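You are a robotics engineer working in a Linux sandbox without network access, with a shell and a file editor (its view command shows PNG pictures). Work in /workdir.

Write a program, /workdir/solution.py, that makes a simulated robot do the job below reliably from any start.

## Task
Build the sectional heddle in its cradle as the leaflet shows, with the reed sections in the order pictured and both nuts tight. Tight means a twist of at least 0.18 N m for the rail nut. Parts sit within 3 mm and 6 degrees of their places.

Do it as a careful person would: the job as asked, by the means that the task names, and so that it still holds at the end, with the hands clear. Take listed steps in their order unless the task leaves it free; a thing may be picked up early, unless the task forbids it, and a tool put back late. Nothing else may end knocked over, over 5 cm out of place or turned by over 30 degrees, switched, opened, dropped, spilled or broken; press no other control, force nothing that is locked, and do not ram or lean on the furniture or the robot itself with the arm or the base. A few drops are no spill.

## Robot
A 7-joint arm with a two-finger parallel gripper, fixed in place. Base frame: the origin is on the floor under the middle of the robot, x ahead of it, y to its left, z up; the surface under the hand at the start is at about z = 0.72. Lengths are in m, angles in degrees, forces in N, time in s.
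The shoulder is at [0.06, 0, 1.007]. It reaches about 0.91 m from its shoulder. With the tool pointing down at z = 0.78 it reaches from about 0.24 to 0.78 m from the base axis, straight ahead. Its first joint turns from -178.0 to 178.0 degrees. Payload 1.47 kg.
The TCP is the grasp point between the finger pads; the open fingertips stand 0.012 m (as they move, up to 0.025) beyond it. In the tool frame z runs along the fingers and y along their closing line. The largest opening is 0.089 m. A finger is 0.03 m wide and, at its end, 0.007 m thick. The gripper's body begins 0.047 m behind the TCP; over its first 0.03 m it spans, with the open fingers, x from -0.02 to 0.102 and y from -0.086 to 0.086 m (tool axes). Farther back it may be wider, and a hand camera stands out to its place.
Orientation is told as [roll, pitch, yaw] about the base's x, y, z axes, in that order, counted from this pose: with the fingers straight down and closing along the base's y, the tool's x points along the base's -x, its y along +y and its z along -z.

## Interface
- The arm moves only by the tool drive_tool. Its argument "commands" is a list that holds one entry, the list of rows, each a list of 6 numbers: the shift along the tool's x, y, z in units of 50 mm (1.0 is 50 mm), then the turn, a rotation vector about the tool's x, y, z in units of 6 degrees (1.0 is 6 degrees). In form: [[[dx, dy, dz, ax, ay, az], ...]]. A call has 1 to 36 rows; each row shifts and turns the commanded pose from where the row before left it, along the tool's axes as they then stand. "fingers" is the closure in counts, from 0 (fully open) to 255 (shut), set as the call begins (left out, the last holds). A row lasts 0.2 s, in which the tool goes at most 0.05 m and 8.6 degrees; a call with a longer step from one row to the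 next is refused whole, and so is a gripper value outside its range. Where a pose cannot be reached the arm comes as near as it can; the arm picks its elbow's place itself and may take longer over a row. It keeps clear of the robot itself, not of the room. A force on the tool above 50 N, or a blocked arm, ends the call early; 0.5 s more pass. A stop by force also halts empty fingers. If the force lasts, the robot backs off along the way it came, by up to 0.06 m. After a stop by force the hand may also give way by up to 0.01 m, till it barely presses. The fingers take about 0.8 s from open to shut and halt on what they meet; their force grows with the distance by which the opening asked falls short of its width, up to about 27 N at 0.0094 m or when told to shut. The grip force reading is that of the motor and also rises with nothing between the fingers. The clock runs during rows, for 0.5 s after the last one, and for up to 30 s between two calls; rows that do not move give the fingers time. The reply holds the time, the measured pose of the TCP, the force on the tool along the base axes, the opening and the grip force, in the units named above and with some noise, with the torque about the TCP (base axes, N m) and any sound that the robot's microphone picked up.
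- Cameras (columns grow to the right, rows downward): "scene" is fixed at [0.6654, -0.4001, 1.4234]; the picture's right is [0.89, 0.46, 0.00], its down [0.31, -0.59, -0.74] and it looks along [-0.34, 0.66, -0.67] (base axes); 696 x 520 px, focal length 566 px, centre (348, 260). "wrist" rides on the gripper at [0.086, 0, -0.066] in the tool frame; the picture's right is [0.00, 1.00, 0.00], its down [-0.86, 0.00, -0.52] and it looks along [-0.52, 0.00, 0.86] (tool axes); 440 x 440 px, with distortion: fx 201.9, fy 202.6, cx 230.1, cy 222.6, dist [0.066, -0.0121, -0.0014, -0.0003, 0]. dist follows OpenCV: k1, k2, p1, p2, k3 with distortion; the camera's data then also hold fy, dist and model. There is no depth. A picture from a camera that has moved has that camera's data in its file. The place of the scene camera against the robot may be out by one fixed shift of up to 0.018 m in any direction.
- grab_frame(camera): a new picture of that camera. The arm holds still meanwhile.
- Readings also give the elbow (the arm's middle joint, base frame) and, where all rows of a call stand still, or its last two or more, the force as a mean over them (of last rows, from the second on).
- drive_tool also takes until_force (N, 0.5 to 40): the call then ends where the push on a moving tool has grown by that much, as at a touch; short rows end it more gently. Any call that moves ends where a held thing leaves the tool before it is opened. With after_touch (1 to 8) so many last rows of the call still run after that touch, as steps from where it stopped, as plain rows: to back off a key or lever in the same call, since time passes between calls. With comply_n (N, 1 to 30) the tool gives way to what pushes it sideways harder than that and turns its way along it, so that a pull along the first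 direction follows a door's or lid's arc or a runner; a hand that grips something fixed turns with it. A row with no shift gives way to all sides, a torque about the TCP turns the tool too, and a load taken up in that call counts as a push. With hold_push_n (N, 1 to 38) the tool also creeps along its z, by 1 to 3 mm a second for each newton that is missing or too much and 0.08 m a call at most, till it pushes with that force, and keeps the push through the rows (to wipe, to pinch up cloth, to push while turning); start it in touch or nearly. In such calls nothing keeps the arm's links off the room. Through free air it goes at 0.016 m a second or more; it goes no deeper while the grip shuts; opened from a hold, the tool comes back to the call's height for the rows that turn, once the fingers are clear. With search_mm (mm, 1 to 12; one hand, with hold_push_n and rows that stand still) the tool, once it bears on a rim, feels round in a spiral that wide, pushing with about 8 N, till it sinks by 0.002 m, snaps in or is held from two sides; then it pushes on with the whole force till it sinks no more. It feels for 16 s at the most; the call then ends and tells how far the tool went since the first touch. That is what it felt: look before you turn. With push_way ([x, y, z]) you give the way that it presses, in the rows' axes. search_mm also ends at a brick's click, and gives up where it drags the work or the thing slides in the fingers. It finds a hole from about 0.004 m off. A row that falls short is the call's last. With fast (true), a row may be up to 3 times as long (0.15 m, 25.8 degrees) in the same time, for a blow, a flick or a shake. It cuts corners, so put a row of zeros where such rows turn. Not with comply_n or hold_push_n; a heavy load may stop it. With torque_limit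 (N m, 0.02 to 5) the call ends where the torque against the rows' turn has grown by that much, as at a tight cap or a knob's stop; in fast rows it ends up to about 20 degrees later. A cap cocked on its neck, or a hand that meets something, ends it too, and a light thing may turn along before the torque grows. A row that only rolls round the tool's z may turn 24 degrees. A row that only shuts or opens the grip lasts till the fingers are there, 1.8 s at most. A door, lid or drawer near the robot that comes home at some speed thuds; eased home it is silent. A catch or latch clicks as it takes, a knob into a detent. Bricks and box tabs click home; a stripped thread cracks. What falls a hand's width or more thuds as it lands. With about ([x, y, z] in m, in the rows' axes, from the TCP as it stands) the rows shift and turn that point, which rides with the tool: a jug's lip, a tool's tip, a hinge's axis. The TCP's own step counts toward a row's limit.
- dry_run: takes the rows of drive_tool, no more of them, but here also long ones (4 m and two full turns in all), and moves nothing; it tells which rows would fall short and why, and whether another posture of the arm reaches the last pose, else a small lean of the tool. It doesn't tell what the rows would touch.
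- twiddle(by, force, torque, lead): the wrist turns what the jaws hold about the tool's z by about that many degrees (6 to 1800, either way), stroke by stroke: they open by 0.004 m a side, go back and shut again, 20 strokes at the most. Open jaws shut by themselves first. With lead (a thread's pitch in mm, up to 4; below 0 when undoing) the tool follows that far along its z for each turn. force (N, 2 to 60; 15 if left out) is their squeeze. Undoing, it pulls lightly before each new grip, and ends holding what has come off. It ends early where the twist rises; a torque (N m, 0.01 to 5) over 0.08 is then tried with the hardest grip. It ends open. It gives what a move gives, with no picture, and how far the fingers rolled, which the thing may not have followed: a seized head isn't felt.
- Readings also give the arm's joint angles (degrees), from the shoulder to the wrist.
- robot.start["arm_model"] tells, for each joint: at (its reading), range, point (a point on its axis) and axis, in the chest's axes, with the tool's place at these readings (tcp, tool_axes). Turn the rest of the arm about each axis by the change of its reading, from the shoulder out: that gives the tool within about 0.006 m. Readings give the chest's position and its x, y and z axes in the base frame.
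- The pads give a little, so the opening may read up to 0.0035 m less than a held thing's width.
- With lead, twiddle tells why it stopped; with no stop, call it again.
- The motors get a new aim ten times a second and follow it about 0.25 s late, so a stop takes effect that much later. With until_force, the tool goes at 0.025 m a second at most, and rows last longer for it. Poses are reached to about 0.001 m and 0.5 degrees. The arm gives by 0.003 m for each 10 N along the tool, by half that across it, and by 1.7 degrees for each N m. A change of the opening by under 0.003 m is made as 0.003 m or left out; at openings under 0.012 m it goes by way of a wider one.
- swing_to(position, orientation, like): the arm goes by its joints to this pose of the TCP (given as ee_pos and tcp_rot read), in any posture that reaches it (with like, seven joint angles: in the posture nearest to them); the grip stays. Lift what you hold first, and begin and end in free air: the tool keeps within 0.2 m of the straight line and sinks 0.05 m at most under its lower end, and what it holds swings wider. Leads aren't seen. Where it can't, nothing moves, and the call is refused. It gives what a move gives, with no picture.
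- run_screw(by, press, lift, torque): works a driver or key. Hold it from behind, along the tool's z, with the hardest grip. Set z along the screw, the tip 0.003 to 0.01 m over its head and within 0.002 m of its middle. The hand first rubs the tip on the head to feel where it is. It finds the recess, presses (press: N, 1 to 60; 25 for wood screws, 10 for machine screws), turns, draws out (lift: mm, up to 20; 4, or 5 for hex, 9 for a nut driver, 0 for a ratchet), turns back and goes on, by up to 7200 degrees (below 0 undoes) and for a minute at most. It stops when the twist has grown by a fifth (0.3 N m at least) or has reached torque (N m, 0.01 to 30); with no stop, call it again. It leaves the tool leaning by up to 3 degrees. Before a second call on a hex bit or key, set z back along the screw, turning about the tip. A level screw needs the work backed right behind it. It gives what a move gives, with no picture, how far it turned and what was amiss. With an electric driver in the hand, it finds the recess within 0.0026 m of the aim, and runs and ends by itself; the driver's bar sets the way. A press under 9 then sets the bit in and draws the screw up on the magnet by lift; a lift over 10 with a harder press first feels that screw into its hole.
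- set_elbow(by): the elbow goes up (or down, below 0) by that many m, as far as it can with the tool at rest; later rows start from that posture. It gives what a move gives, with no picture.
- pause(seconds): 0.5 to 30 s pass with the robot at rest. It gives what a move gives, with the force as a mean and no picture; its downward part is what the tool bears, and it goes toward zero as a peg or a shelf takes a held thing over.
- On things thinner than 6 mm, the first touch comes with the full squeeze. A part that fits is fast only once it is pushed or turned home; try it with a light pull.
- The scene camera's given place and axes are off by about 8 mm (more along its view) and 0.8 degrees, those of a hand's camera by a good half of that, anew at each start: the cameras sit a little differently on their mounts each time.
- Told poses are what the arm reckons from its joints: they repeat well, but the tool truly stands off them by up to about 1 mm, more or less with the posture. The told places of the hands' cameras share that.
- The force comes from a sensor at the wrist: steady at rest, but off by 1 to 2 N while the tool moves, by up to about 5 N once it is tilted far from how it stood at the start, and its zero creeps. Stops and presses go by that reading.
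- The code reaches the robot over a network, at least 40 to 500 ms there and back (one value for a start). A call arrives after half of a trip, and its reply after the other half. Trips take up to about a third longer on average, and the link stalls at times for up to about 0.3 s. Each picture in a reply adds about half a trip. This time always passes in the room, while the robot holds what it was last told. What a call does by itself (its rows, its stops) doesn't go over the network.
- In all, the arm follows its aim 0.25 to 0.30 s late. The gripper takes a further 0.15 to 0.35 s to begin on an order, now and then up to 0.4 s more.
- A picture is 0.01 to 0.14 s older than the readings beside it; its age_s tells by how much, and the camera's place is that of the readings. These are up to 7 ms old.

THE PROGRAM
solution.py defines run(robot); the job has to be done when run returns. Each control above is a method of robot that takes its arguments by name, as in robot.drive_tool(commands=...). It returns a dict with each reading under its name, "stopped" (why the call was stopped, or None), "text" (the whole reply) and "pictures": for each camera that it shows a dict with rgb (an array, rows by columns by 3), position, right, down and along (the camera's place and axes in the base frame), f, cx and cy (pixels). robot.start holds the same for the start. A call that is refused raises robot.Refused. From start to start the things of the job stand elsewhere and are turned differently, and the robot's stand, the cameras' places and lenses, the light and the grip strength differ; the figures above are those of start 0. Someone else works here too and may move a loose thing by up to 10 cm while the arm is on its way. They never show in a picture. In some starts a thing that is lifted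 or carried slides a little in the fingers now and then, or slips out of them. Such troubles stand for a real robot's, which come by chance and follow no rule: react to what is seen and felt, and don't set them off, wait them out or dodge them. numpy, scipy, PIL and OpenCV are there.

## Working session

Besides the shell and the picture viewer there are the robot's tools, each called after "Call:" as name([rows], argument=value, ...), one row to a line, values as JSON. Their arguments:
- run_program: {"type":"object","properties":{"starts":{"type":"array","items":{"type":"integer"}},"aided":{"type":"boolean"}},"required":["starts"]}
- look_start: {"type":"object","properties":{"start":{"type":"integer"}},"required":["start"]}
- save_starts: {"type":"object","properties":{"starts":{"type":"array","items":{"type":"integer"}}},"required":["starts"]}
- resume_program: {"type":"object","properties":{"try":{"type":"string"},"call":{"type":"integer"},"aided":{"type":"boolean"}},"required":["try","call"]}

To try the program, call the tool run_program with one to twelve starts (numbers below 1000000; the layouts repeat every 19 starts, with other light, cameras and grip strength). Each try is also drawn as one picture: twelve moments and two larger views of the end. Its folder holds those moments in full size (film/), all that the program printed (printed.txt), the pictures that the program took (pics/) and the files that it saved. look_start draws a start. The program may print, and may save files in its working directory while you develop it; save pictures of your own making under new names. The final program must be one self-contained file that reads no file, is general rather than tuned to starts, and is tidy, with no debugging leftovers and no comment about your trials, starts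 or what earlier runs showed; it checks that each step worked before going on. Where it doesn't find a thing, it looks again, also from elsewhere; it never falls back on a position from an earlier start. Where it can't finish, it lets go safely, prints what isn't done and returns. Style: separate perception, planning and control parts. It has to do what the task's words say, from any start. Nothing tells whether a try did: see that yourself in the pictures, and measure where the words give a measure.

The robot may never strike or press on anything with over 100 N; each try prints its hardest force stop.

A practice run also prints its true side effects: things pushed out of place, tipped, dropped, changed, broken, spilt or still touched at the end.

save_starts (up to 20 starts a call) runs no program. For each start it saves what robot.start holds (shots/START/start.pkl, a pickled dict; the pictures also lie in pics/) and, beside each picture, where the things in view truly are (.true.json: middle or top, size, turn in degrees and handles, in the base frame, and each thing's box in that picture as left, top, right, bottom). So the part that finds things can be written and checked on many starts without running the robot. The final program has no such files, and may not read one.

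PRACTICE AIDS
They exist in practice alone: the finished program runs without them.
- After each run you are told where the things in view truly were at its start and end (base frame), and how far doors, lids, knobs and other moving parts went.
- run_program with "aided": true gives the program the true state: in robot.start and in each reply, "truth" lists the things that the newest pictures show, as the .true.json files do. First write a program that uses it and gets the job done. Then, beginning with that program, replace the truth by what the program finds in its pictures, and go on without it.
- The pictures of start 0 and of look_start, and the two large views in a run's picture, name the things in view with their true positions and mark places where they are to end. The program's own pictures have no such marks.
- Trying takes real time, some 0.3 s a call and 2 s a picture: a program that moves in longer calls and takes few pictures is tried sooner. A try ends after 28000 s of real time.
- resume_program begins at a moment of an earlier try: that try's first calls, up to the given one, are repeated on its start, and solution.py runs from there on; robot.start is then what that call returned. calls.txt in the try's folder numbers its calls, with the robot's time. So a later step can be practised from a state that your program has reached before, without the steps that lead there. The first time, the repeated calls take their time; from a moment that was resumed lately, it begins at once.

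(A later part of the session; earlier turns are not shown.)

```bash
cd /workdir && cat src/e_plan.py
```

```text
# ======================================================================================
# Planning
# ======================================================================================

CRUISE_HEIGHT = 1.08


class Kinematics:
    """The arm's joints, for telling which poses it reaches with its elbow up."""

    def __init__(self, start):
        model = start["arm_model"]
        chest = frame(np.array(start["chest axes"]).T, start["chest position"])
        self.zero, self.limits = np.array(model["at"]) * DEG, np.array(model["range"]) * DEG
        self.points = moved(chest, model["point"])
        self.axes = unit(np.array(model["axis"]) @ chest[:3, :3].T)
        self.tool = chest @ frame(Rotation.from_matrix(np.array(model["tool_axes"]).T).as_matrix(), model["tcp"])
        self.shoulder = self.points[0]

    def forward(self, joints):
        pose, axes, points = np.eye(4), [], []
        for axis, point, angle in zip(self.axes, self.points, joints - self.zero):
            axes.append(pose[:3, :3] @ axis)
            points.append(moved(pose, point))
            spin = cv2.Rodrigues(axis * angle)[0]
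            pose = pose @ frame(spin, point - spin @ point)
        pose = pose @ self.tool
        return pose, np.c_[np.cross(axes, pose[:3, 3] - np.array(points)), axes].T

    def solve(self, pose):
        """Joint angles for the pose, or None if it is out of reach."""
        out = pose[:2, 3] - self.shoulder[:2]
        bearing = np.arctan2(out[1], out[0])
        joints = np.array([bearing, 20 * DEG, 0, 100 * DEG, 0, 60 * DEG, wrap(bearing - heading(pose))])
        used = [0, 1, 3, 4, 5, 6]
        for _ in range(30):
            now, jacobian = self.forward(joints)
            miss = np.r_[pose[:3, 3] - now[:3, 3], cv2.Rodrigues(pose[:3, :3] @ now[:3, :3].T)[0].ravel()]
            if norm(miss) < 5e-4:
                return wrap(joints)
            jacobian = jacobian[:, used]
            step = np.linalg.solve(jacobian.T @ jacobian + 1e-4 * np.eye(6), jacobian.T @ miss)
            joints[used] += step / max(1, np.abs(step).max() / 0.4)
        return None

    def reaches(self, pose, least_bend=40 * DEG):
        joints = self.solve(pose)
        return (joints is not None and joints[3] > least_bend and joints[5] > 12 * DEG
                and (np.minimum(joints - self.limits[:, 0], self.limits[:, 1] - joints) > 15 * DEG).all())

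    def spin(self, start, end):
        """How far the hand turns about the vertical on the way from one set of joint angles to another."""
        yaws = np.unwrap([attitude(self.forward(joints)[0])[2] for joints in np.linspace(start, end, 9)])
        return yaws[-1] - yaws[0]

    def drawn_in(self, pose):
        """The pose, shifted toward the robot as far as is needed to reach it."""
        inward = unit(self.shoulder[:2] - pose[:2, 3])
        for step in np.arange(0, 0.25, 0.01):
            nearer = shift(*(inward * step)) @ pose
            joints = self.solve(nearer)
            if joints is not None and joints[3] > 38 * DEG:
                return nearer
        return pose


def hand_pose(place, yaw=0.0, tilt=0.0):
    """The tool pointing down at a place. At yaw 0 its camera is on the place's -x side; a tilt raises the camera."""
    return place @ turn("z", yaw) @ TOOL_DOWN @ turn("y", tilt)


def slant(tool):
    return np.pi - lean(tool)


def attitude(tool):
    """How the hand is turned: its tilt from plumb as a level rotation vector, then its yaw."""
    _, _, z, w = Rotation.from_matrix((tool @ inv(TOOL_DOWN))[:3, :3]).as_quat()
    yaw = wrap(2 * np.arctan2(z, w))
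    return np.r_[untwist(tool @ inv(turn("z", yaw) @ TOOL_DOWN))[3:5], yaw]


def bearing_of(pose):
    return np.arctan2(pose[1, 3], pose[0, 3])


def lookout_pose(bearing):
    """A high view on one side of the robot."""
    return hand_pose(turn("z", bearing) @ shift(0.42, 0, CRUISE_HEIGHT), -90 * DEG)


def survey_poses(cradle, variant):
    """Views along the table from both ends, varied enough to calibrate the hand's camera."""
    cradle = cradle @ shift(0.025 * np.sin(2.4 * variant), 0.02 * (np.cos(2.4 * variant) - 1))
    stations = [(-0.31, -0.04, 0.20, 0, 15), (-0.17, 0.02, 0.18, 0, -18), (-0.06, 0.06, 0.23, 0, 22),
                (0.06, 0.06, 0.23, 0, 22), (0.05, -0.09, 0.18, 0, 15), (0.22, 0.0, 0.19, 0, 0),
                (0.26, -0.04, 0.21, -90, 0), (0.31, -0.04, 0.20, 180, 15), (0.17, 0.02, 0.18, 180, -18),
                (-0.02, -0.08, 0.18, 180, 20), (-0.22, 0.0, 0.19, 180, 0), (-0.22, -0.04, 0.21, -90, 0)]
    return [hand_pose(cradle @ shift(x, y, z), yaw * DEG, tilt * DEG) for x, y, z, yaw, tilt in stations]


def inspection_poses(cradle):
    """Slanting views of the heddle's front."""
    return [hand_pose(cradle @ shift(-side * 0.08, -0.09, 0.18), (90 - side * 55) * DEG, -10 * DEG) for side in (-1, 1)]


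def turning(start, end, spin):
    """The change of the hand's attitude, with the yaw going the way round that is nearest to the spin."""
    change = attitude(end) - attitude(start)
    return np.r_[change[:2], spin + wrap(change[2] - spin)]


def poses_along(start, end, shares, spin=0.0):
    """The hand's poses at these shares of the straight way."""
    attitudes = attitude(start) + np.outer(shares, turning(start, end, spin))
    origins = start[:3, 3] + np.outer(shares, (end - start)[:3, 3])
    return [twist(np.r_[origin, x, y, 0]) @ turn("z", yaw) @ TOOL_DOWN
            for origin, (x, y, yaw) in zip(origins, attitudes)]


def row_shares(start, end, step, spin):
    """The share of the way that is done after each row, eased at both ends."""
    *tilt, yaw = turning(start, end, spin)
    length = max(distance(start, end) / step, (norm(tilt) + abs(yaw)) / (8 * DEG))
    speeds = np.r_[0.25, 0.6, np.ones(int(np.ceil(length)) - 1), 0.6, 0.25] if length > 0.5 else np.ones(1)
    return np.cumsum(speeds) / speeds.sum()


def line(start, end, step, spin=0.0):
    return poses_along(start, end, row_shares(start, end, step, spin), spin)


class Terrain:
    """How high the things stand over each spot of the table, in the table's own axes."""

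    CELL, HALF = 1.5 * MM, np.array([0.7, 0.45])

    def __init__(self, origin, parts):
        self.to_table, self.grown = inv(origin), {}
        self.heights = np.full((2 * self.HALF[::-1] / self.CELL).astype(int), -1, np.float32)
        for part in parts:
            for solid in part.shape.solids:
                self._add(self.to_table @ part.pose, solid)

    def _add(self, pose, solid):
        corners, planes = moved(pose, solid.corners), solid.planes @ inv(pose)
        cells = self.cells(corners)
        mask = np.zeros(np.ptp(cells, axis=0)[::-1] + 1, np.uint8)
        cells = np.argwhere(cv2.fillConvexPoly(mask, cv2.convexHull(cells - cells.min(0)), 1))[:, ::-1] + cells.min(0)
        roofs = planes[planes[:, 2] > 0.15]
        tops = (-((cells * self.CELL - self.HALF) @ roofs[:, :2].T + roofs[:, 3]) / roofs[:, 2]).min(1)
        np.maximum.at(self.heights, (cells[:, 1], cells[:, 0]), np.minimum(tops, corners[:, 2].max()))

    def cells(self, points):
        cells = ((points[:, :2] + self.HALF) / self.CELL).round()
        return np.clip(cells, 0, np.array(self.heights.shape[::-1]) - 1).astype(np.int32)

    def height(self, points):
        """How far the lowest of the points is above the table."""
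        return moved(self.to_table, points)[:, 2].min()

    def overlap(self, points, margin):
        """How far the points have to rise to keep the margin from all things."""
        if margin not in self.grown:
            size = 2 * round(margin / self.CELL) + 1
            self.grown[margin] = cv2.dilate(self.heights, cv2.getStructuringElement(cv2.MORPH_ELLIPSE, (size, size)))
        points = moved(self.to_table, points)
        columns, rows = self.cells(points).T
        return (self.grown[margin][rows, columns] + margin - points[:, 2]).max()

    def room(self, points):
        """The margin that the points keep to the sides, in coarse steps; half of it will do from above."""
        for margin in np.array([14, 8, 4, 2]) * MM * (self.height(points) > 0.3 * MM):
            if margin and self.overlap(points, margin) < margin / 2 + 0.5 * MM:
                return margin
        return 0.0

    def route(self, start, end, step, spin, cloud):
        """Rows that rise from the start, cross over all things and finish at or above the end."""
        shares = np.r_[0, row_shares(start, end, step, spin)]
        fine = np.interp(np.arange(3 * len(shares) - 2) / 3, np.arange(len(shares)), shares)
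        needs = []
        for pose in poses_along(start, end, fine, spin):
            points = moved(pose, cloud)
            needs.append(pose[2, 3] + max(0, self.overlap(points, 14 * MM), 20 * MM - self.height(points)))
        rows = np.arange(len(shares))
        needs = (np.array(needs) - np.maximum(np.abs(rows[:, None] - np.arange(len(fine)) / 3) - 0.7, 0) * step).max(1)
        heights = np.minimum(np.maximum.accumulate(needs), np.maximum.accumulate(needs[::-1])[::-1])
        poses = [shift(z=z - pose[2, 3]) @ pose for z, pose in zip(heights, poses_along(start, end, shares, spin))]
        return line(start, poses[0], step) + poses[1:]


class Grip:
    """A way to hold a part: the tool's pose in the part's frame, and how much the choice is disliked.

    The hand comes down the place's z axis, tilted; the place lies between the pads, this deep from their tips."""

    most_roll = 36 * DEG

    def __init__(self, place, width, depth, tilt, cost=0.0, aside=0.0, slack=14 * MM):
        self.pads = np.array([aside, 0, fingertip(width) - depth])
        self.tool = hand_pose(place, 0, tilt) @ shift(*-self.pads)
        self.width, self.opening, self.tilt, self.cost = width, round(min(width + slack, FULL_OPENING), 3), tilt, cost

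    @property
    def cloud(self):
        return hand_cloud(self.opening, self.width)

    def clears(self, shape):
        """Whether only the pads touch the part."""
        points, hand = moved(inv(self.tool), shape.cloud), [*HAND_BODY, HAND_CAMERA, *finger_solids(self.opening)]
        return all(solid.clearance(points).min() > 2 * MM for solid in hand)


def top_grip(x, z, width, depth, yaw, tilt=0.0, cost=0.0):
    return Grip(shift(z=z) @ turn("z", yaw) @ shift(x), width, depth, tilt, cost + abs(tilt) / (5 * DEG) + (tilt < 0))


@functools.lru_cache(maxsize=None)
def grips_for(shape):
    """Grips from the part's top, the cheapest first."""
    ends, around = (0, np.pi), np.arange(24) * 15 * DEG
    tilts = np.array([0, 8, 14, -10, 20, 26, 32, -20]) * DEG
    if shape is REED:
        grips = [top_grip(0, 93 * MM, REED_THICKNESS, 11 * MM, yaw, tilt) for yaw in ends for tilt in tilts]
    elif shape is STUDDED_RAIL:
        grips = [top_grip(x * MM, z * MM, RAIL_WIDTH, depth * MM, yaw, 0, abs(x) / 10 + cost)
                 for yaw in ends for x in (0, -20, 20, -40, 40, -60, 60)
                 for z, depth, cost in ((16, 10, 0), (20, 6, 8))]
    elif shape is GROOVED_RAIL:
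        grips = [top_grip(-x * MM, z * MM, RAIL_WIDTH, depth * MM, yaw, 0, cost + more)
                 for yaw in ends for x, cost in ((62, 0), (80, 2), (30, 4), (0, 4))
                 for z, depth, more in ((12, 8, 0), (17, 5, 8))]
    elif shape is POST:
        grips = [top_grip(0, 64 * MM, 2 * POST_RADIUS, 12 * MM, yaw, tilt) for yaw in around for tilt in tilts]
    else:
        ways = [(0, tilt) for tilt in tilts] + list(itertools.product((-8, 8), tilts[:4]))
        grips = [top_grip(x * MM, 7.5 * MM + FINGER_WIDTH / 2 * np.sin(abs(tilt)), 2 * NUT_RADIUS, 5.5 * MM,
                          yaw, tilt, abs(x) / 3)
                 for yaw in around for x, tilt in ways]
    return sorted(grips, key=lambda grip: grip.cost)


STRAIGHT_NUT_GRIPS = [grip for grip in grips_for(NUT) if not grip.cost]
ON_SIDE = turn("y", -np.pi / 2)
ON_FACE = turn("z", -np.pi / 2) @ ON_SIDE
END_TO_END = ON_SIDE @ turn("z", np.pi / 2)


def low_grips(place, width, reach, cost=0.0):
    """Grips on a lying part, for which the fingertips' lowest corner goes this far under the place."""
    grips, half, tilts = [], FINGER_WIDTH / 2, np.array([-32, -20, -10, 0, 12, 24, 36, 45, 52, 58]) * DEG
    for yaw, tilt, slack in block((0, np.pi), tilts, (14 * MM, 6 * MM)):
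        aside = reach * np.sin(tilt) - half * np.clip(tilt / (35 * DEG), -1, 1)
        depth = (reach - half * abs(np.sin(tilt)) - aside * np.sin(tilt)) / np.cos(tilt)
        grips.append(Grip(place @ turn("z", yaw), width, depth, tilt, cost + 2 * (slack < 10 * MM), aside, slack))
    return grips


@functools.lru_cache(maxsize=None)
def fallen_grips_for(shape):
    """Grips on a part that has fallen over, the cheapest first. The table's columns: where along the part,
    how it lies, the width, the reach (all in millimetres) and the cost."""
    rolls = [(turn("z", angle * DEG) @ ON_SIDE, abs(angle) / 8) for angle in (0, -16, 16, -32, 32)]
    table = {REED: [(93, ON_FACE, 44, 2.5, 0), (54, ON_FACE, 42, 2.5, 2), (19, ON_FACE, 44, 2.5, 3),
                    (93, ON_SIDE, 8, 0, 0), (54, ON_SIDE, 4, 0, 2), (15, ON_SIDE, 8, 0, 3)],
             POST: [(z, lying, 18, 7 - cost, cost + (z == 39)) for z in (14, 39, 64) for lying, cost in rolls]
             + [(39, END_TO_END, 78, 7, 3)],
             NUT: [(7.5, ON_SIDE, 26, 9, 2), (6, END_TO_END, 12, 6, 3)]
             + [(7.5, turn("z", k * 30 * DEG) @ turn("x", np.pi), 26, 3, 0) for k in range(6)]}
    grips = [grip for z, lying, width, reach, cost in table.get(shape, [])
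             for grip in low_grips(shift(z=z * MM) @ lying, width * MM, reach * MM, cost)]
    if shape is NUT:
        rim, ways = shift(z=7.5 * MM) @ ON_SIDE, [(-32, 4.5, 0), (36, 3.5, 0), (45, 3, -1.5), (54, 3, -3)]
        grips += [Grip(rim @ turn("z", yaw), 2 * NUT_RADIUS, depth * MM, tilt * DEG, aside=aside * MM)
                  for yaw in (0, np.pi) for tilt, depth, aside in ways]
    return sorted((grip for grip in grips if grip.clears(shape)), key=lambda grip: grip.cost)


PRESSES = sorted((Grip(turn("z", k * np.pi / 4), 0, 0, tilt * DEG, abs(tilt) / 10, -np.sign(tilt) * FINGER_WIDTH / 2, 0)
                  for k in range(8) for tilt in (0, 15, -15, 30, 45)), key=lambda press: press.cost)


def way_in(tool):
    """The direction from which open fingers come: from as nearly above as their pads allow."""
    return unit(np.eye(3)[2] - tool[2, 1] * tool[:3, 1])


class Plan:
    """How a part gets to its seat: the grip, its turn on the seat and the side from which it comes down."""

    def __init__(self, part, grip, seat, turned, aside):
        self.part, self.grip, self.seat, self.turned, self.aside = part, grip, seat, turned, aside

    def tool_at(self, offset=np.eye(4)):
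        """The tool's pose that puts the held part at this offset from its seat."""
        return self.seat.pose @ offset @ self.turned @ inv(self.part.pose)

    def offset_at(self, tool):
        return inv(self.seat.pose) @ tool @ self.part.pose @ inv(self.turned)


class Drag:
    """How shut fingertips that press on a part take it along: their pose on the part, and their way."""

    def __init__(self, part, tool, way):
        self.part, self.tool, self.way = part, tool, way
        self.opening, self.cloud = 0.0, hand_cloud(0.0)


class Fork:
    """How open fingers that lean along the toppled studded rail stand it up: they keep a spot of a stud
    between them while the rail rolls on its edge. Their poses are in the rail's frame."""

    opening, depth, edge, most_roll = 20 * MM, 22 * MM, shift(0, -11 * MM, 2 * MM), 55 * DEG

    def __init__(self, part, spot, forward, along, flip):
        roll = np.arctan2(part.pose[2, 1], part.pose[2, 2])
        way, self.part, self.tools = -(turn("x", -roll - forward) @ turn("y", along))[:3, 2], part, []
        for angle in np.linspace(0, roll, 13):
            pose = self.edge @ turn("x", -angle) @ inv(self.edge)
            across = flip * unit(np.cross(way, pose[:3, 2]))
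            tool = frame(np.c_[np.cross(across, way), across, way], moved(pose, spot))
            self.tools.append(tool @ shift(z=self.depth - fingertip(self.opening)))
        self.tools.append(pose @ shift(0, -45 * MM, 2 * MM) @ inv(pose) @ self.tools[-1])
        self.tool, self.cloud = self.tools[0], hand_cloud(self.opening)
        self.cost = -spot[2] / (20 * MM) - abs(along) / (3 * DEG)


def alike(a, b):
    difference = untwist(inv(a) @ b)
    return norm(difference[:3]) < 6 * MM and norm(difference[3:]) < 18 * DEG


def on_table(points):
    """Whether points in the cradle's frame lie over the stretch of the table that may be used."""
    return np.abs(points[:, 0]).max() < 0.44 and points[:, 1].min() > -0.16


def gap_between(a, b):
    return cKDTree(moved(a.pose, a.shape.cloud[::5])).query(moved(b.pose, b.shape.cloud[::5]))[0].min()


def summit(shape, pose):
    """The spot on top of a lying part, over its middle."""
    points = moved(pose, shape.cloud)
    over = points[norm((points - moved(pose, shape.middle))[:, :2], axis=1) < 5 * MM]
    return shift(*moved(pose, shape.middle)[:2], over[:, 2].max())


class Planner:
    """Chooses grips that are clear of all things and within reach, both where a part is and where it goes."""

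    def __init__(self, kinematics, bench):
        self.kinematics, self.bench, self.failed_poses = kinematics, bench, []

    def terrain(self, without=None):
        return Terrain(self.bench.origin, [part for part in self.bench.others(without) if not part.held])

    def final_terrain(self, without):
        """The table as it will be when only the nuts are left to fit."""
        seats = [seat for seat in self.bench.seats() if seat.shape is not NUT]
        staying = [part for part in self.bench.others(without) if part.name not in {seat.name for seat in seats}]
        return Terrain(self.bench.origin, staying + seats)

    def strain(self, tool, grip, terrain, rise):
        """How awkward it is to bring the hand to this pose from a little higher; infinite if it cannot be done."""
        roll, wrist = np.arcsin(min(abs(tool[2, 1]), 1)), moved(terrain.to_table @ tool, [0, 0, -0.3])
        if slant(tool) > 62 * DEG or roll > grip.most_roll or abs(wrist[0]) > 0.56:
            return np.inf
        points = moved(tool, grip.cloud)
        room = terrain.room(points)
        if room and roll > 3 * DEG:
            room = min(room, *[terrain.room(points + way_in(tool) * back) for back in (10 * MM, 35 * MM)])
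        if not (room and self.kinematics.reaches(tool) and self.kinematics.reaches(shift(z=rise) @ tool, 30 * DEG)):
            return np.inf
        return 12 * MM / room + (slant(tool) / (30 * DEG)) ** 2

    def usable(self, grips, pose, terrain):
        """Those of the grips that can be taken on a part at this pose, with their costs."""
        for grip in grips:
            strain = self.strain(pose @ grip.tool, grip, terrain, 45 * MM)
            if strain < np.inf and not any(alike(pose @ grip.tool, failed) for failed in self.failed_poses):
                yield grip, grip.cost + strain

    def aside(self, seat):
        """A reed comes down a little away from its neighbour."""
        xs = [moved(inv(seat.pose), reed.pose[:3, 3]) for reed in self.bench.shaped(REED) if seat.shape is REED]
        return shift(x=-4 * MM * sum(np.sign(x[0]) for x in xs if 30 * MM < norm(x) < 60 * MM))

    def turns(self, seat, grip):
        """The part's possible turns on the seat, with their costs. The camera should look along the heddle."""
        if seat.shape.is_round:
            x, y = grip.tool[:2, 1].round(6) + 0.0
            flips = [np.eye(4)] + [POST.flip] * (seat.shape is POST and grip not in grips_for(POST))
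            return [(flip @ turn("z", k * np.pi / 4 + np.arctan2(x, y)), 2 * (k % 4 > 0))
                    for k in range(8) for flip in flips]
        return [(turned, 3 * (seat.shape is REED and (turned @ grip.tool)[0, 0] > 0))
                for turned in (np.eye(4), turn("z", np.pi))]

    def out_of_sight(self, seat, tool, part):
        """Whether other things hide the seat from the hand's camera."""
        mouth, eye = moved(seat.pose, [[0, 0, seat.guided + 5 * MM]]), (tool @ CAMERA_ON_TOOL)[:3, 3]
        return any(solid.hides(moved(inv(other.pose), mouth), moved(inv(other.pose), eye), 0)[0]
                   for other in self.bench.others(part) for solid in other.shape.solids)

    def choose(self, part, grips, seats, hand):
        """The best plan for bringing the part to one of the seats, or None."""
        terrain, best, least = self.terrain(part), None, np.inf
        for grip, cost in self.usable(grips, part.pose, terrain):
            if grip.cost + 2 > least:
                break
            tool = part.pose @ grip.tool
            for seat in seats:
                for turned, dislike in self.turns(seat, grip):
                    there = seat.reached @ turned @ grip.tool
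                    spins = wrap(np.diff([heading(pose) for pose in (hand, tool, there)]))
                    total = cost + dislike + np.abs(spins).sum() / np.pi
                    total += distance(tool, there) / 0.2 * (len(seats) > 1)
                    if total + 0.8 < least and abs(there[2, 1]) < 0.05:
                        total += self.strain(there, grip, terrain, seat.guided + 20 * MM)
                        total += 15 * (len(seats) > 1 and self.out_of_sight(seat, there, part))
                        if total < least:
                            best, least = Plan(part, grip, seat, turned, self.aside(seat)), total
        return best

    def fitting(self, part, seat, hand):
        """A plan that brings the part to its place in the heddle, or None."""
        grips = grips_for(part.shape)
        if part.shape is NUT:
            grips = STRAIGHT_NUT_GRIPS if part.standing else grips + fallen_grips_for(NUT)
        return self.choose(part, sorted(grips, key=lambda grip: grip.cost), [seat], hand)

    def awkward(self, nut):
        """Whether a standing nut could not be gripped straight when its turn comes."""
        return nut.standing and not any(self.usable(STRAIGHT_NUT_GRIPS, nut.pose, self.final_terrain(nut)))

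    def clearings(self, part, rests, margin, drop=0.0):
        """Seats on free spots of the table for a part that rests in one of these ways, the nearest first."""
        cradle, terrain, seats = self.bench.shaped(CRADLE)[0], self.terrain(part), []
        for rest in rests:
            points = moved(rest, part.shape.cloud)
            rest = shift(*-moved(rest, part.shape.middle)[:2], drop - points[:, 2].min()) @ rest
            points = moved(rest, part.shape.cloud)
            for x, y in itertools.product(np.arange(-0.39, 0.4, 0.03), np.arange(-0.145, 0.11, 0.015)):
                if on_table(points + (x, y, 0)) and terrain.overlap(moved(cradle.pose, points + (x, y, 0)), margin) < 0:
                    seats.append(Seat(part.name, part.shape, cradle, shift(x, y) @ rest))
        return sorted(seats, key=lambda seat: distance(seat.pose, part.pose))

    def free_slots(self, part):
        terrain = self.terrain(part)
        return [slot for slot in self.bench.slots() if terrain.overlap(moved(slot.pose, [[0, 0, 20 * MM]]), 4 * MM) < 0]

    def stands(self, part):
        """Free spots of the table where the part can stand till it is gripped from its top."""
        rests = [turn("z", k * np.pi / 4) for k in range(4 if part.shape is REED else 1)]
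        terrain = self.final_terrain(part) if part.shape in (NUT, GROOVED_RAIL) else self.terrain(part)
        grips = [grip for grip in grips_for(part.shape) if not grip.cost]
        seats = self.clearings(part, rests, 24 * MM)
        return [seat for seat in seats[::1 + len(seats) // 50]
                if any(self.usable(grips[::1 + len(grips) // 9], seat.pose, terrain))]

    def relocation(self, part, hand, clear_of=None):
        """A plan that brings a standing part to a better spot, well away from another if that is given; or None."""
        seats = [seat for seat in self.stands(part)
                 if not clear_of or gap_between(seat, clear_of) > gap_between(part, clear_of) + 30 * MM]
        return self.choose(part, grips_for(part.shape), seats, hand)

    def laying(self, part, usable, holders, hand):
        """A plan that lays a part down so that it can be brought to one of the holders next, or None."""
        terrain = self.terrain(part)
        good = [grip for grip in fallen_grips_for(part.shape) if grip.cost < 2 and any(
            self.strain(seat.reached @ turned @ grip.tool, grip, terrain, seat.guided + 20 * MM) < 8
            for seat in holders for turned, _ in self.turns(seat, grip) if abs((turned @ grip.tool)[2, 1]) < 0.05)]
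        rests = [turn("z", k * np.pi / 4) @ inv(ON_FACE if part.shape is REED else ON_SIDE) for k in range(8)]
        drop = 8 * MM * (part.shape is NUT and part.pose[2, 2] < -0.7)
        for seat in self.clearings(part, rests, 16 * MM, drop) if good else []:
            if any(cost < 8 for _, cost in self.usable(good, shift(z=-drop) @ seat.pose, terrain)):
                plan = self.choose(part, usable, [seat], hand)
                if plan:
                    return plan
        return None

    def righting(self, part, seat, hand):
        """A plan that stands a fallen part up, or else lays it down where that can be done next; or None."""
        usable = [grip for grip, _ in self.usable(fallen_grips_for(part.shape), part.pose, self.terrain(part))]
        if not usable:
            return None
        if part.shape is NUT:
            return self.laying(part, usable, [seat], hand)
        for holders in [self.free_slots] * (part.shape is REED) + [self.stands]:
            seats = holders(part)
            plan = self.choose(part, usable, seats, hand) or self.laying(part, usable, seats[:12], hand)
            if plan:
                return plan
        return None

    def slides(self, part, flat, terrain):
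        """The shifts over the table that take a part, without climbing anything, to where it lies flat."""
        propped, landed = moved(part.pose, part.shape.cloud), moved(flat, part.shape.cloud)
        limit = max(terrain.overlap(propped, 0), 0) + 1.5 * MM
        for angle in np.arange(16) * np.pi / 8:
            for length in np.arange(1, 25) * 5 * MM:
                way = self.bench.origin[:3, :2] @ (length * np.cos(angle), length * np.sin(angle))
                if not on_table(moved(terrain.to_table, landed + way)):
                    break
                if terrain.overlap(landed + way, 0) < 0:
                    yield way
                elif terrain.overlap(propped + way, 0) > limit:
                    break

    def dragging(self, part):
        """A drag that takes a hemmed-in part to where the fingers have room, or None."""
        shape, terrain = part.shape, self.terrain(part)
        plumb = np.abs(part.pose[2, :2 if shape in (REED, POST) else 3]).argmax()
        flat = put_down(shape, part.pose, self.bench.origin, plumb)
        grips = [grip for grip in grips_for(shape) + fallen_grips_for(shape)
                 if grip.cost <= 2 and (flat @ grip.tool)[2, 2] < -0.95 and not grip.tilt]
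        hands, ways = [moved(flat @ grip.tool, grip.cloud) for grip in grips[:12]], []
        for way in self.slides(part, flat, terrain):
            room = max([terrain.room(hand + way) for hand in hands], default=0)
            if room > 3 * MM:
                ways.append((12 * MM / room + norm(way) / (25 * MM), way))
        for _, way in sorted(ways, key=lambda pair: pair[0]):
            start, end = summit(shape, part.pose), shift(*way) @ summit(shape, flat)
            for press in PRESSES:
                tools = [spot @ frame(self.bench.origin[:3, :3]) @ press.tool for spot in np.linspace(start, end, 3)]
                if all(self.strain(tool, press, terrain, 45 * MM) < np.inf for tool in tools):
                    return Drag(part, inv(part.pose) @ tools[0], way)
        return None

    def tipping(self, rail):
        """A fork that stands the toppled studded rail up, or None."""
        terrain = self.terrain(rail)
        choices = itertools.product(span(STUD_X), (70, 80, 90), (0, 12, 24), (-50, -40, 40, 50), (-1, 1))
        forks = [Fork(rail, (x, 0, z * MM), forward * DEG, along * DEG, flip) for x, z, forward, along, flip in choices]
        ways = [(cost + max(self.strain(rail.pose @ tool, fork, terrain, 0) for tool in fork.tools[1::3]), fork)
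                for fork, cost in self.usable(forks, rail.pose, terrain)]
        cost, fork = min(ways, key=lambda way: way[0], default=(np.inf, None))
        return fork if cost < np.inf else None

    def making_room(self, part, hand):
        """A plan that takes a loose neighbour away from the part, or None."""
        movable = [other for other in self.bench.loose()
                   if other is not part and other.standing and other.shape in (NUT, GROOVED_RAIL)]
        for other in sorted(movable, key=lambda other: gap_between(part, other)):
            plan = gap_between(part, other) < 50 * MM and self.relocation(other, hand, part)
            if plan:
                return plan
        return None

    def next_step(self, part, seat, hand):
        """What to do next to get the part to its seat: a plan, a drag, a fork, or None."""
        if part.shape is STUDDED_RAIL and lean(part.pose) > 30 * DEG:
            return self.tipping(part)
        plan = self.fitting(part, seat, hand) or (not part.standing and self.righting(part, seat, hand))
        if plan:
            return plan
        grips = grips_for(part.shape) + fallen_grips_for(part.shape)
        hemmed_in = not any(self.usable(grips, part.pose, self.terrain(part)))
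        drag = not (part.standing and part.shape in (REED, POST)) and self.dragging(part)
        return (hemmed_in and drag) or self.making_room(part, hand) or (not part.standing and drag)
```

```bash
cd /workdir && cat src/d_scene.py
```

```text
# ======================================================================================
# Perception: finding and following the things on the table
# ======================================================================================

TABLE_HEIGHT = 0.72
ON_TABLE = spreads(3, 3, 0.7, 0.1, 0.1, 3)
AT_KNOWN_HEIGHT = spreads(3, 3, 0.05, 0.05, 0.05, 3)
NEARLY_KNOWN = spreads(1, 1, 0.02, 0.02, 0.02, 0.4)
IN_FINGERS = spreads(0.3, 1, 0.05, 0.8, 0.15, 0.15)
ON_THREAD = spreads(1, 1, 3, 0.3, 0.3, 0.1)
SEATED = spreads(1, 1, 0.3, 1, 0.5, 0.5)
BORNE_OUT, SURE = 0.42, 0.65
STOCK = {CRADLE: ("cradle", 1), STUDDED_RAIL: ("studded rail", 1), GROOVED_RAIL: ("grooved rail", 1),
         REED: ("reed", 8), RACK: ("rack", 2), POST: ("post", 2), NUT: ("nut", 2)}
LEAFLET_ORDER = ("blue", "white", "yellow", "yellow", "white", "blue")
SPARE = "red reed"
REED_NAMES = ("blue reed", "white reed", "yellow reed", SPARE)
TINTS = {**dict(zip(REED_NAMES, [(6, -48), (3, 13), (9, 70), (74, 55)])),
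         "post": (29, 48), "nut": (14, 70), "studded rail": (14, 43), "grooved rail": (13, 48)}
U = spreads(1, 1, 1, 1, 1, 1)  # DEV


def colours_at(views, points, parts=(), own=None):
    """The Lab colours of these points (base frame) in all views that show them."""
    colours = [np.zeros((0, 3))]
    for view in views:
        pixels = view.project(points)
        colours.append(sample(view.lab, pixels[None])[0][view.inside(pixels) & ~view.hidden(points, parts, own)])
    return np.vstack(colours)


def tint_of(part, views, parts):
    """None if too little is in sight. Glare washes a reed out, so its most vivid spots count."""
    spots = part.shape.core(80)
    if part.shape is REED:
        xs, ys = np.linspace(-16, 16, 7) * MM, span(REED_THICKNESS / 2)
        spots = (block(xs, ys, np.array([19.5, 90, 95]) * MM) + block(xs, [0], [REED_HEIGHT])
                 + block(span(REED_WIDTH / 2), [0], np.array([89, 92, 95]) * MM))
    found = tints(colours_at(views, moved(part.pose, spots), [part] * (part.shape is REED) + parts, part))
    if len(found) < 6:
        return None
    vividness = norm(found - TINTS["white reed"], axis=1)
    return np.median(found[vividness >= np.quantile(vividness, 0.6 * (part.shape is REED))], axis=0)


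def attitudes_of(shape):
    """The ways in which a part may lie, up to a flip. A rail is only ever carried along the cradle."""
    if shape in RAILS:
        return [frame(axes) for axes in Rotation.from_euler("ZYX", block(
            np.arange(-30, 31, 1.5), np.arange(-7.5, 8, 1.5), np.arange(-105, 106, 7.5)), degrees=True).as_matrix()]
    spins = [turn("y", np.pi / 2) @ turn("z", k * 18 * DEG) for k in range(1 if shape.is_round else 10)]
    return [way @ spin for way in dome(15 * DEG if shape is NUT else 6 * DEG) for spin in spins]


def put_down(shape, pose, table, axis):
    """The nearest pose in which the part rests on the table with this axis of its own plumb."""
    local = inv(table) @ pose
    up = local[:3, axis] * np.sign(local[2, axis])
    righted = twist(np.r_[0, 0, 0, unit(np.cross(up, (0, 0, 1))) * np.arccos(min(up[2], 1))]) @ frame(local[:3, :3])
    across = moved(local, shape.middle) - moved(righted, shape.middle)
    return table @ shift(*across[:2], -moved(righted, shape.cloud)[:, 2].min()) @ righted


def rested(part, table, tolerance=3 * MM):
    """The pose of a part that was found in free attitude: turned about its own axis, as far as that changes
    nothing, so that it lies on its +x or -y side, and flat on the table where it nearly is."""
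    pose, shape = part.pose, part.shape
    if shape is POST and pose[2, 2] < 0:
        pose = pose @ shape.flip
    if shape.is_round:
        pose = pose @ turn("z", np.arctan2(-pose[2, 1], -pose[2, 0]))
    elif shape in (REED, STUDDED_RAIL) and pose[2, 0] > pose[2, 1]:
        pose = pose @ turn("z", np.pi)
    flat = put_down(shape, pose, table, np.abs(pose[2, :3]).argmax())
    if norm(moved(flat, shape.cloud) - moved(pose, shape.cloud), axis=1).max() < tolerance:
        return flat
    return shift(z=max(0, -moved(inv(table) @ pose, shape.cloud)[:, 2].min())) @ pose


def looks_like_cradle(pose, views):
    """The cradle is a slate-blue strip with wood on both sides."""
    xs = np.linspace(-0.12, 0.12, 25)
    strips = [tints(colours_at(views, moved(pose, np.c_[xs, y + 0 * xs, 0 * xs])))[:, 1] for y in (0, 0.047, -0.047)]
    if min(map(len, strips)) < 4:
        return False
    middle, *sides = map(np.median, strips)
    return middle < 20 and min(sides) > middle + 12 and max(sides) > middle + 22


def facing_robot(pose):
    """The pose or its half turn, whichever has its y axis away from the robot."""
    return pose if pose[:2, 1] @ pose[:2, 3] > 0 else pose @ turn("z", np.pi)


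def spot_cradle(view):
    """The cradle's rough pose, or None."""
    table = TableMap([view], shift(0.2, 0, TABLE_HEIGHT), (0.65, 0.85), cell=3 * MM)
    for pose in table.search(CRADLE, count=25):
        if looks_like_cradle(pose, [view]):
            return facing_robot(pose)
    return None


def overlaps(part, other):
    """Whether a part's top edges lie in or on another part, other than round a stud. A rail may carry parts."""
    if part.shape in RAILS and other.shape in (REED, POST, NUT):
        return False
    if part.shape is other.shape and norm(part.centre - other.centre) < 7 * MM:
        return True
    top = moved(inv(other.pose) @ part.pose, part.shape.points[part.shape.telling])
    solids = other.shape.solids[:-2] if other.shape is STUDDED_RAIL else other.shape.solids
    return any((solid.clearance(top) < 0.9 * MM).mean() > 0.05 for solid in solids)


def clearances(part, other, points):
    """How far these points of a part keep from another part."""
    points = moved(inv(other.pose) @ part.pose, points)
    return np.min([solid.clearance(points) for solid in other.shape.solids], axis=0)


def pierces(part, other):
    """Whether a part reaches into another by more than errors explain; a reed's tenon may be in a slot."""
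    points = part.shape.cloud[part.shape.cloud[:, 2] >= TENON * (part.shape is REED)]
    if part.shape.is_round and other.shape is REED:
        return (clearances(other, part, REED.cloud) < -2.5 * MM).sum() > 3
    return (clearances(part, other, points) < -2.5 * MM).mean() > 0.06


def seats_in(cradle, rail=None, top_rail=None):
    """The heddle's seats in the leaflet's order. Where a rail is not yet in place, its seat stands in for it."""
    bottom = Seat("studded rail", STUDDED_RAIL, cradle, shift(z=CRADLE_FLOOR), CRADLE_WALL)
    rail, height = rail or bottom, STUDDED_HEIGHT + POST_HEIGHT
    reeds = [Seat(f"{colour} reed", REED, rail, shift(x, 0, STUDDED_HEIGHT - TENON), TENON)
             for colour, x in zip(LEAFLET_ORDER, POCKET_XS)]
    posts = [Seat("post", POST, rail, shift(x, 0, STUDDED_HEIGHT), STUD_TOP - STUDDED_HEIGHT) for x in span(STUD_X)]
    top = Seat("grooved rail", GROOVED_RAIL, rail, shift(z=height), STUD_TOP - height)
    nuts = [Seat("nut", NUT, top_rail or top, shift(x, 0, GROOVED_HEIGHT), top.guided - GROOVED_HEIGHT)
            for x in span(STUD_X)]
    return [bottom, *reeds[::-1], *posts, top, *nuts]


class Bench:
    """What is known of the things on the table. Each search in a row that misses something makes the next one
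    wider and more lenient."""

    def __init__(self, origin):
        self.origin, self.parts, self.misses = origin, [], 0

    @property
    def lenience(self):
        return 0.055 * min(self.misses, 3)

    def shaped(self, shape):
        return [part for part in self.parts if part.shape is shape]

    def others(self, part):
        return [other for other in self.parts if other is not part]

    def occupant(self, seat):
        return next((part for part in self.parts if seat.takes(part)), None)

    def seats(self):
        bases = self.shaped(CRADLE)
        for shape in RAILS:
            if bases:
                rail = self.occupant(next(seat for seat in seats_in(*bases) if seat.shape is shape))
                if rail and rail.pose[:3, 0] @ self.origin[:3, 0] < 0:
                    rail.pose = rail.pose @ turn("z", np.pi)
                bases.append(rail)
        return seats_in(*bases) if bases else []

    def fitted(self):
        return [part for part in map(self.occupant, self.seats()) if part]

    def loose(self, name=None):
        """The things, or those of this name, that are not part of the heddle yet."""
        fitted = self.fitted()
        return [part for part in self.parts if part not in fitted and part.shape in STOCK and name in (None, part.name)]

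    def missing(self):
        """The names of the things that the job needs and that were not found."""
        needed = ["cradle", "leaflet", "rack", "rack"] + [seat.name for seat in seats_in(None)]
        return list((collections.Counter(needed) - collections.Counter(part.name for part in self.parts)).elements())

    def slots(self):
        return [Seat("reed", REED, rack, shift(0, y, SLOT_FLOOR), TENON) for rack in self.shaped(RACK) for y in SLOT_YS]

    def tint_for(self, name):
        """The tint that such a part has in this light, judged by the rails, posts and nuts found so far."""
        casts = [part.tint - TINTS[part.name] for part in self.parts if part.name in TINTS and part.shape is not REED]
        return TINTS[name] + np.median(casts or [np.zeros(2)], axis=0)

    def admit(self, trials, views, least=BORNE_OUT):
        """Adds those of the trial parts that the views truly show, the surest first."""
        for share, part in sorted(((support(part, views, self.parts), part) for part in trials), key=lambda x: -x[0]):
            if share < least or not self.lacks(part.shape):
                break
            part.tint = tint_of(part, views, self.parts)
            if part.tint is None or any(overlaps(part, other) for other in self.parts):
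                continue
            doubtful = share < SURE - self.lenience and part.name in (*REED_NAMES, "post", "nut")
            if not doubtful or likeness(part.tint, self.tint_for(part.name)) > 0.1:
                part.share = share  # DEV
                self.parts.append(part)
        self.name_reeds()

    def possible(self, trials):
        return [part for part in trials if not any(pierces(part, other) for other in self.parts)]

    def upright_trials(self, shape, poses, views):
        """Parts fitted to the views from the proposed poses; a nut may also be upside down."""
        trials = [Part(STOCK[shape][0], shape, pose) for pose in poses]
        trials += [Part("nut", NUT, pose @ NUT.flip) for pose in poses if shape is NUT]
        trials = [part for part in trials if not any(overlaps(part, other) for other in self.parts)]
        for part in trials:
            fit({part: ON_TABLE}, views, self.parts, reaches=(2.5, 1.5, 1))
            if not part.standing:
                part.pose = rested(part, self.origin)
        return trials

    def name_reeds(self):
        """The kit has two reeds of each colour, which settles the doubtful ones."""
        reeds, names = self.shaped(REED), 2 * REED_NAMES
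        misfits = [norm(reed.tint - TINTS[name]) ** 2 for reed in reeds for name in names]
        for i, k in zip(*linear_sum_assignment(np.reshape(misfits, (len(reeds), len(names))))):
            reeds[i].name = names[k]

    def lacks(self, shape):
        return len(self.shaped(shape)) < STOCK[shape][1]

    def search(self, shapes, views):
        """Looks all over the table for upright parts of these shapes. Small ones must show clearly."""
        table = TableMap(views, self.origin, (0.58, 0.32))
        for shape in filter(self.lacks, shapes):
            poses = table.search(shape, SLOT_FLOOR * (shape is REED), 4 + 2 * STOCK[shape][1] + 8 * shape.is_round)
            least = SURE if shape in (REED, POST, NUT) else BORNE_OUT
            self.admit(self.possible(self.upright_trials(shape, poses, views)), views, least)
        self.refine(views)

    def search_fallen(self, views):
        """Looks for the parts that are still lacking, in any attitude. Among so many trials some fit by chance,
        so a part has to show more clearly than one whose place is known."""
        shapes = {seat.name: seat.shape for seat in seats_in(None) if seat.name in self.missing()}
        space = shapes and SpaceMap(views, self.origin, self.parts, {name: self.tint_for(name) for name in shapes})
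        for name, shape in shapes.items():
            poses = space.search(shape, attitudes_of(shape), 14 + 6 * self.misses, name)
            if self.misses:
                poses += space.search(shape, attitudes_of(shape), 25 * min(self.misses, 3))
            trials = [Part(name, shape, pose) for pose in poses]
            trials += [Part(name, shape, pose @ shape.flip) for pose in poses if shape in (REED, NUT, GROOVED_RAIL)]
            for part in trials:
                shake(part, views, self.parts)
                propped = any(clearances(part, other, shape.cloud).min() < 2.5 * MM for other in self.parts)
                part.pose = rested(part, self.origin, 3 * MM if propped else 6 * MM)
                fit({part: AT_KNOWN_HEIGHT}, views, self.parts, reaches=(2, 1.5, 1))
            self.admit(self.possible(filter(space.bears, trials)), views, max(0.59 - 0.035 * self.misses, BORNE_OUT))

    def search_seats(self, views, lenience=0.0):
        """Looks for the parts that are lacking in the heddle itself. A rail always shows well there."""
        for seat in self.seats():
            if self.lacks(seat.shape) and not self.occupant(seat) and seat.base in self.parts:
                heights = np.arange(0, seat.guided, 2 * MM) if seat.shape is NUT else [0.0]
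                trials = self.upright_trials(seat.shape, [seat.pose @ shift(z=z) for z in heights], views)
                for part in trials:
                    part.name = seat.name
                self.admit(filter(seat.takes, trials), views, 0.5 if seat.shape in RAILS else BORNE_OUT - lenience)

    def take_stock(self, views):
        """Drops the things that are no longer where they were, and finds those that are lacking. Loose rails
        are always found anew, since a shift along their length hardly shows; a spare reed that does not show
        is still kept clear of. A part that shows nowhere else need only show faintly in its seat."""
        matches = match_features(views)
        if not self.parts:
            calibrate(views[0].camera, matches)
        gone = [part for part in self.loose()
                if part.shape in RAILS or not self.confirm(part, views, AT_KNOWN_HEIGHT)]
        self.parts = [part for part in self.parts if part not in gone]
        self.search([CRADLE], views)
        for cradle in self.shaped(CRADLE):
            self.origin = cradle.pose = facing_robot(cradle.pose)
        self.search_seats(views)
        self.search(RAILS, views)
        if not self.shaped(LEAFLET):
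            self.place_leaflet(triangulate(matches))
        self.search([REED, RACK, POST, NUT], views)
        self.admit(self.upright_trials(REED, [slot.pose for slot in self.slots()], views), views)
        if self.shaped(CRADLE):
            self.search_fallen(views)
        if self.misses:
            self.search_seats(views, self.lenience)
        self.parts += [part for part in gone if part.name == SPARE][:2 - len(self.loose(SPARE))]
        self.misses = self.misses + 1 if self.missing() else 0

    def refine(self, views):
        """While the cradle is empty and no part has fallen, all things and the hand's camera are fitted together."""
        if not self.fitted() and all(part.standing for part in self.parts):
            leeway = {part: ON_TABLE for part in self.loose()}
            fit({**leeway, views[0].camera: CAMERA_LEEWAY / 3}, views, self.parts)

    def place_leaflet(self, points):
        """The leaflet leans behind the cradle; its print tells how far behind."""
        for part in self.parts:
            local = moved(inv(part.pose), points)
            points = points[np.min([solid.clearance(local) for solid in part.shape.solids], axis=0) > 10 * MM]
        x, y, z = moved(inv(self.origin), points).T
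        feet = (y - z * np.tan(LEAFLET_LEAN))[(np.abs(x) < 0.3) & (z > 15 * MM)]
        feet = feet[(feet > 0.06) & (feet < 0.3)]
        if len(feet) > 4:
            foot = feet[(np.abs(feet[:, None] - feet) < 4 * MM).sum(1).argmax()]
            foot = np.median(feet[np.abs(feet - foot) < 5 * MM])
            print("leaflet", foot, (np.abs(feet - foot) < 5 * MM).sum(), len(feet))  # DEV
            self.parts.append(Part("leaflet", LEAFLET, self.origin @ shift(y=foot)))

    def match(self, part, views, leeway, least=BORNE_OUT):
        """The part's pose as the views show it, or None if it is not about where it is thought to be."""
        pose, others = None, self.others(part)
        for reaches in (3, 2, 1.5, 1, 1, 0.8), (7, 5, 3.5, 2.5, 1.5, 1, 1, 0.8):
            trial = Part(part.name, part.shape, part.pose)
            fit({trial: leeway}, views, others, reaches)
            share = support(trial, views, others)
            print("   confirm" if leeway is not SEATED else "   shows", part.name, round(share, 2), untwist(inv(part.pose) @ trial.pose) / U, "wide" * (reaches[0] > 3)) if share or reaches[0] == 3 else None  # DEV
            if share >= least:
                pose, least = trial.pose, share + 0.15
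            if share >= SURE:
                break
        return pose

    def shows(self, part, views):
        return self.match(part, views, SEATED) is not None

    def bears_out(self, seat, views):
        """Whether a seat of the finished heddle holds its part. One that shows few edges must show its colour."""
        part = self.occupant(seat)
        tint = tint_of(part, views, self.parts)
        coloured = tint is not None and likeness(tint, self.tint_for(seat.name)) > 0.1
        return part.tight or self.match(part, views, SEATED, BORNE_OUT / 2 if coloured else BORNE_OUT) is not None

    def confirm(self, part, views, leeway):
        """Tells whether the part is about where it is thought to be, and if so updates it. The cradle and the
        rails in it take the whole heddle along."""
        pose = self.match(part, views, leeway)
        if pose is not None:
            correction, heddle = pose @ inv(part.pose), self.shaped(CRADLE) + self.fitted()
            for thing in heddle if part in heddle and part.shape is not NUT else [part]:
                thing.pose = correction @ thing.pose
        return pose is not None


class Hold:
    """Follows a held part, which can slide and swivel between the pads.

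    A grid of slides (swivel times lever, tool x, tool z) is scored in each picture. Near the last
    slide the scores add up over the pictures, so that edges of the background lose out; a slide elsewhere
    is believed only if it fits much better."""

    STEP = 0.75 * MM

    def __init__(self, part, grip, tool):
        offset = untwist(inv(tool) @ part.pose @ grip.tool) * (1, 0, 1, 0, 1, 0)
        self.part, self.grip, self.gripped = part, grip, twist(offset) @ inv(grip.tool)
        part.pose, part.held = self.gripped, True
        self.lever = np.clip(norm(moved(self.gripped, part.shape.points) - grip.pads, axis=1).max(), 30 * MM, 100 * MM)
        self.slides = np.moveaxis(np.mgrid[-20:21, -14:15, -4:25], 0, -1) * self.STEP
        self.belief, self.evidence, self.counted = self.around(np.zeros(3)), 1.0, np.eye(4)

    def around(self, slide):
        doubt = (((self.slides - slide) / (1 * MM, 1 * MM, 0.1 * MM)) ** 2).sum(-1)
        return np.where(doubt < 7, -0.015 * doubt, -np.inf)

    def best(self, scores):
        return self.slides[np.unravel_index(scores.argmax(), scores.shape)]

    def pose_after(self, swivel, x, z):
        pads = shift(*self.grip.pads)
        return shift(x, 0, z) @ pads @ turn("y", swivel / self.lever) @ inv(pads) @ self.gripped

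    def scores(self, view, parts):
        """How well each slide of the grid puts the part's outline on the picture's edges."""
        outline = Outline(self.part, view, parts)
        if outline.weights.sum() < 10:
            return np.zeros(self.belief.shape)
        in_plane = outline.slopes()[0][:, :3] @ self.part.pose[[0, 2], :3].T
        weights = outline.weights * np.minimum(norm(in_plane, axis=1) * MM, 1) ** 2
        chosen = draw_by(weights, 100)
        normals, to_camera = outline.drawn()[1][chosen], inv(view.pose) @ view.tool
        shifts = self.slides[0, ..., 1:].reshape(-1, 1, 2) @ to_camera[:3, [0, 2]].T
        scores = []
        for swivel in self.slides[:, 0, 0, 0]:
            points = moved(to_camera @ self.pose_after(swivel, 0, 0), outline.points[chosen])
            scores.append(view.edge_match(view.pixels((points + shifts).astype(np.float32)), normals).mean(1))
        self.evidence = max(self.evidence, weights.sum())
        return np.reshape(scores, self.belief.shape) * weights.sum() / self.evidence

    def update(self, view, parts):
        scores = self.scores(view, parts)
        ways = (self.slides - self.best(self.belief)) / MM
        rivals = scores - 0.07 - norm(ways * (0.012, 0.02, 0.004), axis=-1)
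        gain = rivals.max() - scores[np.isfinite(self.belief)].max()  # DEV
        if rivals.max() > scores[np.isfinite(self.belief)].max():
            self.belief = self.around(self.best(rivals)) + scores
        elif distance(view.tool, self.counted) > 10 * MM:
            self.belief, self.counted = self.belief + scores, view.tool
        self.part.pose = self.pose_after(*self.best(self.belief))
        fit({self.part: IN_FINGERS}, [view], parts, reaches=(3, 1.5, 1, 0.8))
        print("   hold", self.best(self.belief) / MM, "SLID" if gain > 0 else "", np.round([gain, scores.ravel()[self.belief.argmax()], support(self.part, [view], parts)], 2), untwist(inv(self.pose_after(*self.best(self.belief))) @ self.part.pose) / U)  # DEV
```

```bash
cd /workdir && ls runs | tail -30; cat dev/t_log.py; grep -n "Setback\|elbow\|survey\|relocating" runs/040_start93/out.txt | cut -c1-220
```

```text
036_start62
036_start67
036_start68
036_start75
036_start76
036_start77
036_start78
037_start58
037_start67
037_start68
037_start79
037_start80
037_start81
038_start58
039_start82
039_start83
039_start84
039_start85
039_start86
039_start87
039_start88
039_start89
040_start90
040_start91
040_start92
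040_start93
040_start94
040_start95
040_start96
040_start97
import pickle,sys,numpy as np
L=pickle.load(open(f'/workdir/runs/{sys.argv[1]}/log.pkl','rb'))
for i in range(int(sys.argv[2]),min(len(L),int(sys.argv[3])+1)):
    n,k,r=L[i]
    if n=='grab_frame': continue
    if isinstance(r,str): print(i,n,r,np.round(k.get('commands',[[0]])[0][:2],2).tolist());continue
    print(i,n,len(k['commands'][0]) if 'commands' in k else '',{a:b for a,b in k.items() if a!='commands'},r['ee_pos'],r['tcp_rot'],r['joint angles'],r['finger_gap'],(r['stopped'] or '')[:30], *([r['text'][:int(sys.argv[4])]] if sys.argv[4:] else []))
1:   elbow [56.3, 11.0, -35.0, 116.3, -10.1, 49.3, 74.4] [0.1388, 0.065, 1.2861] [0.557, 0.1629, 0.9197]
2:   elbow [56.3, 10.9, -35.0, 116.3, -10.1, 49.3, 74.4] [0.1388, 0.065, 1.2861] [0.557, 0.1629, 0.9197] 40.6
4:survey 29 [-1.47  0.85  0.31 -0.13 -0.25  0.3 ]
41:Setback: the part is not in the fingers.
43:   elbow [53.2, 9.2, -35.6, 118.4, -11.2, 48.2, 70.1] [0.138, 0.053, 1.289] [0.5609, 0.1264, 0.9192]
44:   elbow [53.2, 9.2, -35.6, 118.4, -11.2, 48.2, 70.1] [0.138, 0.053, 1.289] [0.5609, 0.1264, 0.9192] 172.7
60:survey 98 [-1.47  0.85  0.31 -0.13 -0.25  0.3 ]
62:Setback: not found: blue reed.
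78:survey 127 [-1.47  0.85  0.31 -0.13 -0.25  0.3 ]
119:Setback: the arm falls short of its aim.
121:   elbow [56.9, 14.9, -39.5, 113.0, -5.7, 49.0, 67.4] [0.1512, 0.0782, 1.28] [0.5811, 0.1435, 0.9201]
122:   elbow [56.9, 14.9, -39.5, 113.0, -5.7, 49.0, 67.4] [0.1512, 0.0782, 1.28] [0.5811, 0.1435, 0.9201] 424.2
137:survey 201 [-1.47  0.85  0.31 -0.13 -0.25  0.3 ]
142:   elbow [106.1, -18.1, -110.4, 167.0, -26.5, -22.7, -22.1] [0.137, -0.091, 1.2802] [0.4419, 0.1017, 0.8118]
143:   elbow [121.0, -13.1, -128.9, 164.6, -43.6, -25.8, -6.0] [0.1461, -0.0631, 1.2849] [0.4426, 0.1016, 0.8117] 478.6
168:   elbow [114.8, -59.2, -82.6, 127.6, -61.3, 77.2, -73.0] [0.2121, -0.2041, 1.1628] [0.4739, 0.1285, 0.8753]
169:   elbow [110.3, -8.3, -92.2, 132.6, -11.4, 47.5, -108.5] [0.1249, -0.0229, 1.297] [0.4744, 0.1281, 0.8753] 526.4
205:   elbow [173.2, -51.2, -126.7, 75.4, -40.9, 73.3, -87.7] [0.3109, 0.012, 1.1659] [0.6326, 0.2867, 0.8753]
206:   elbow [173.2, -51.2, -126.7, 75.4, -40.9, 73.3, -87.7] [0.3109, 0.012, 1.1659] [0.6326, 0.2867, 0.8753] 570.9
227:   elbow [135.9, -33.7, -106.5, 115.9, -38.3, 59.6, -87.0] [0.2211, -0.0859, 1.242] [0.5268, 0.1803, 0.8756]
228:   elbow [161.6, -15.7, -138.2, 117.9, -13.5, 50.9, -104.1] [0.182, -0.0039, 1.279] [0.5266, 0.18, 0.8753] 607.6
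252:Setback: the arm falls short of its aim.
266:survey 344 [-1.47  0.85  0.31 -0.13 -0.25  0.3 ]
270:   elbow [53.1, 15.2, 34.3, 116.6, -10.7, 51.5, -41.3] [0.108, 0.113, 1.2779] [0.0995, 0.5021, 0.8759]
271:   elbow [53.1, 15.2, 34.3, 116.6, -10.7, 51.5, -41.3] [0.108, 0.113, 1.2779] [0.0995, 0.5022, 0.8759] 714.2
393:   elbow [30.1, 17.7, 31.4, 106.7, -10.6, 58.6, -68.6] [0.1601, 0.0901, 1.273] [0.3394, 0.4559, 0.9118]
394:   elbow [30.1, 17.7, 31.4, 106.7, -10.7, 58.6, -68.6] [0.1601, 0.0901, 1.273] [0.3394, 0.4559, 0.9118] 913.2
396:   elbow [27.9, 8.7, 33.6, 140.0, -8.7, 33.5, -72.5] [0.1241, 0.0669, 1.29] [0.2539, 0.3648, 0.797]
397:   elbow [27.9, 8.7, 33.6, 140.0, -8.7, 33.5, -72.5] [0.1241, 0.0669, 1.29] [0.2538, 0.3648, 0.797] 919.7
420:   elbow [64.8, 42.4, 32.1, 92.6, -26.7, 52.8, -28.4] [0.133, 0.2199, 1.1929] [0.0551, 0.6051, 0.7946]
421:   elbow [69.3, 40.6, 26.1, 92.9, -21.5, 51.4, -31.4] [0.118, 0.22, 1.1989] [0.0555, 0.6051, 0.7947] 955.7
```

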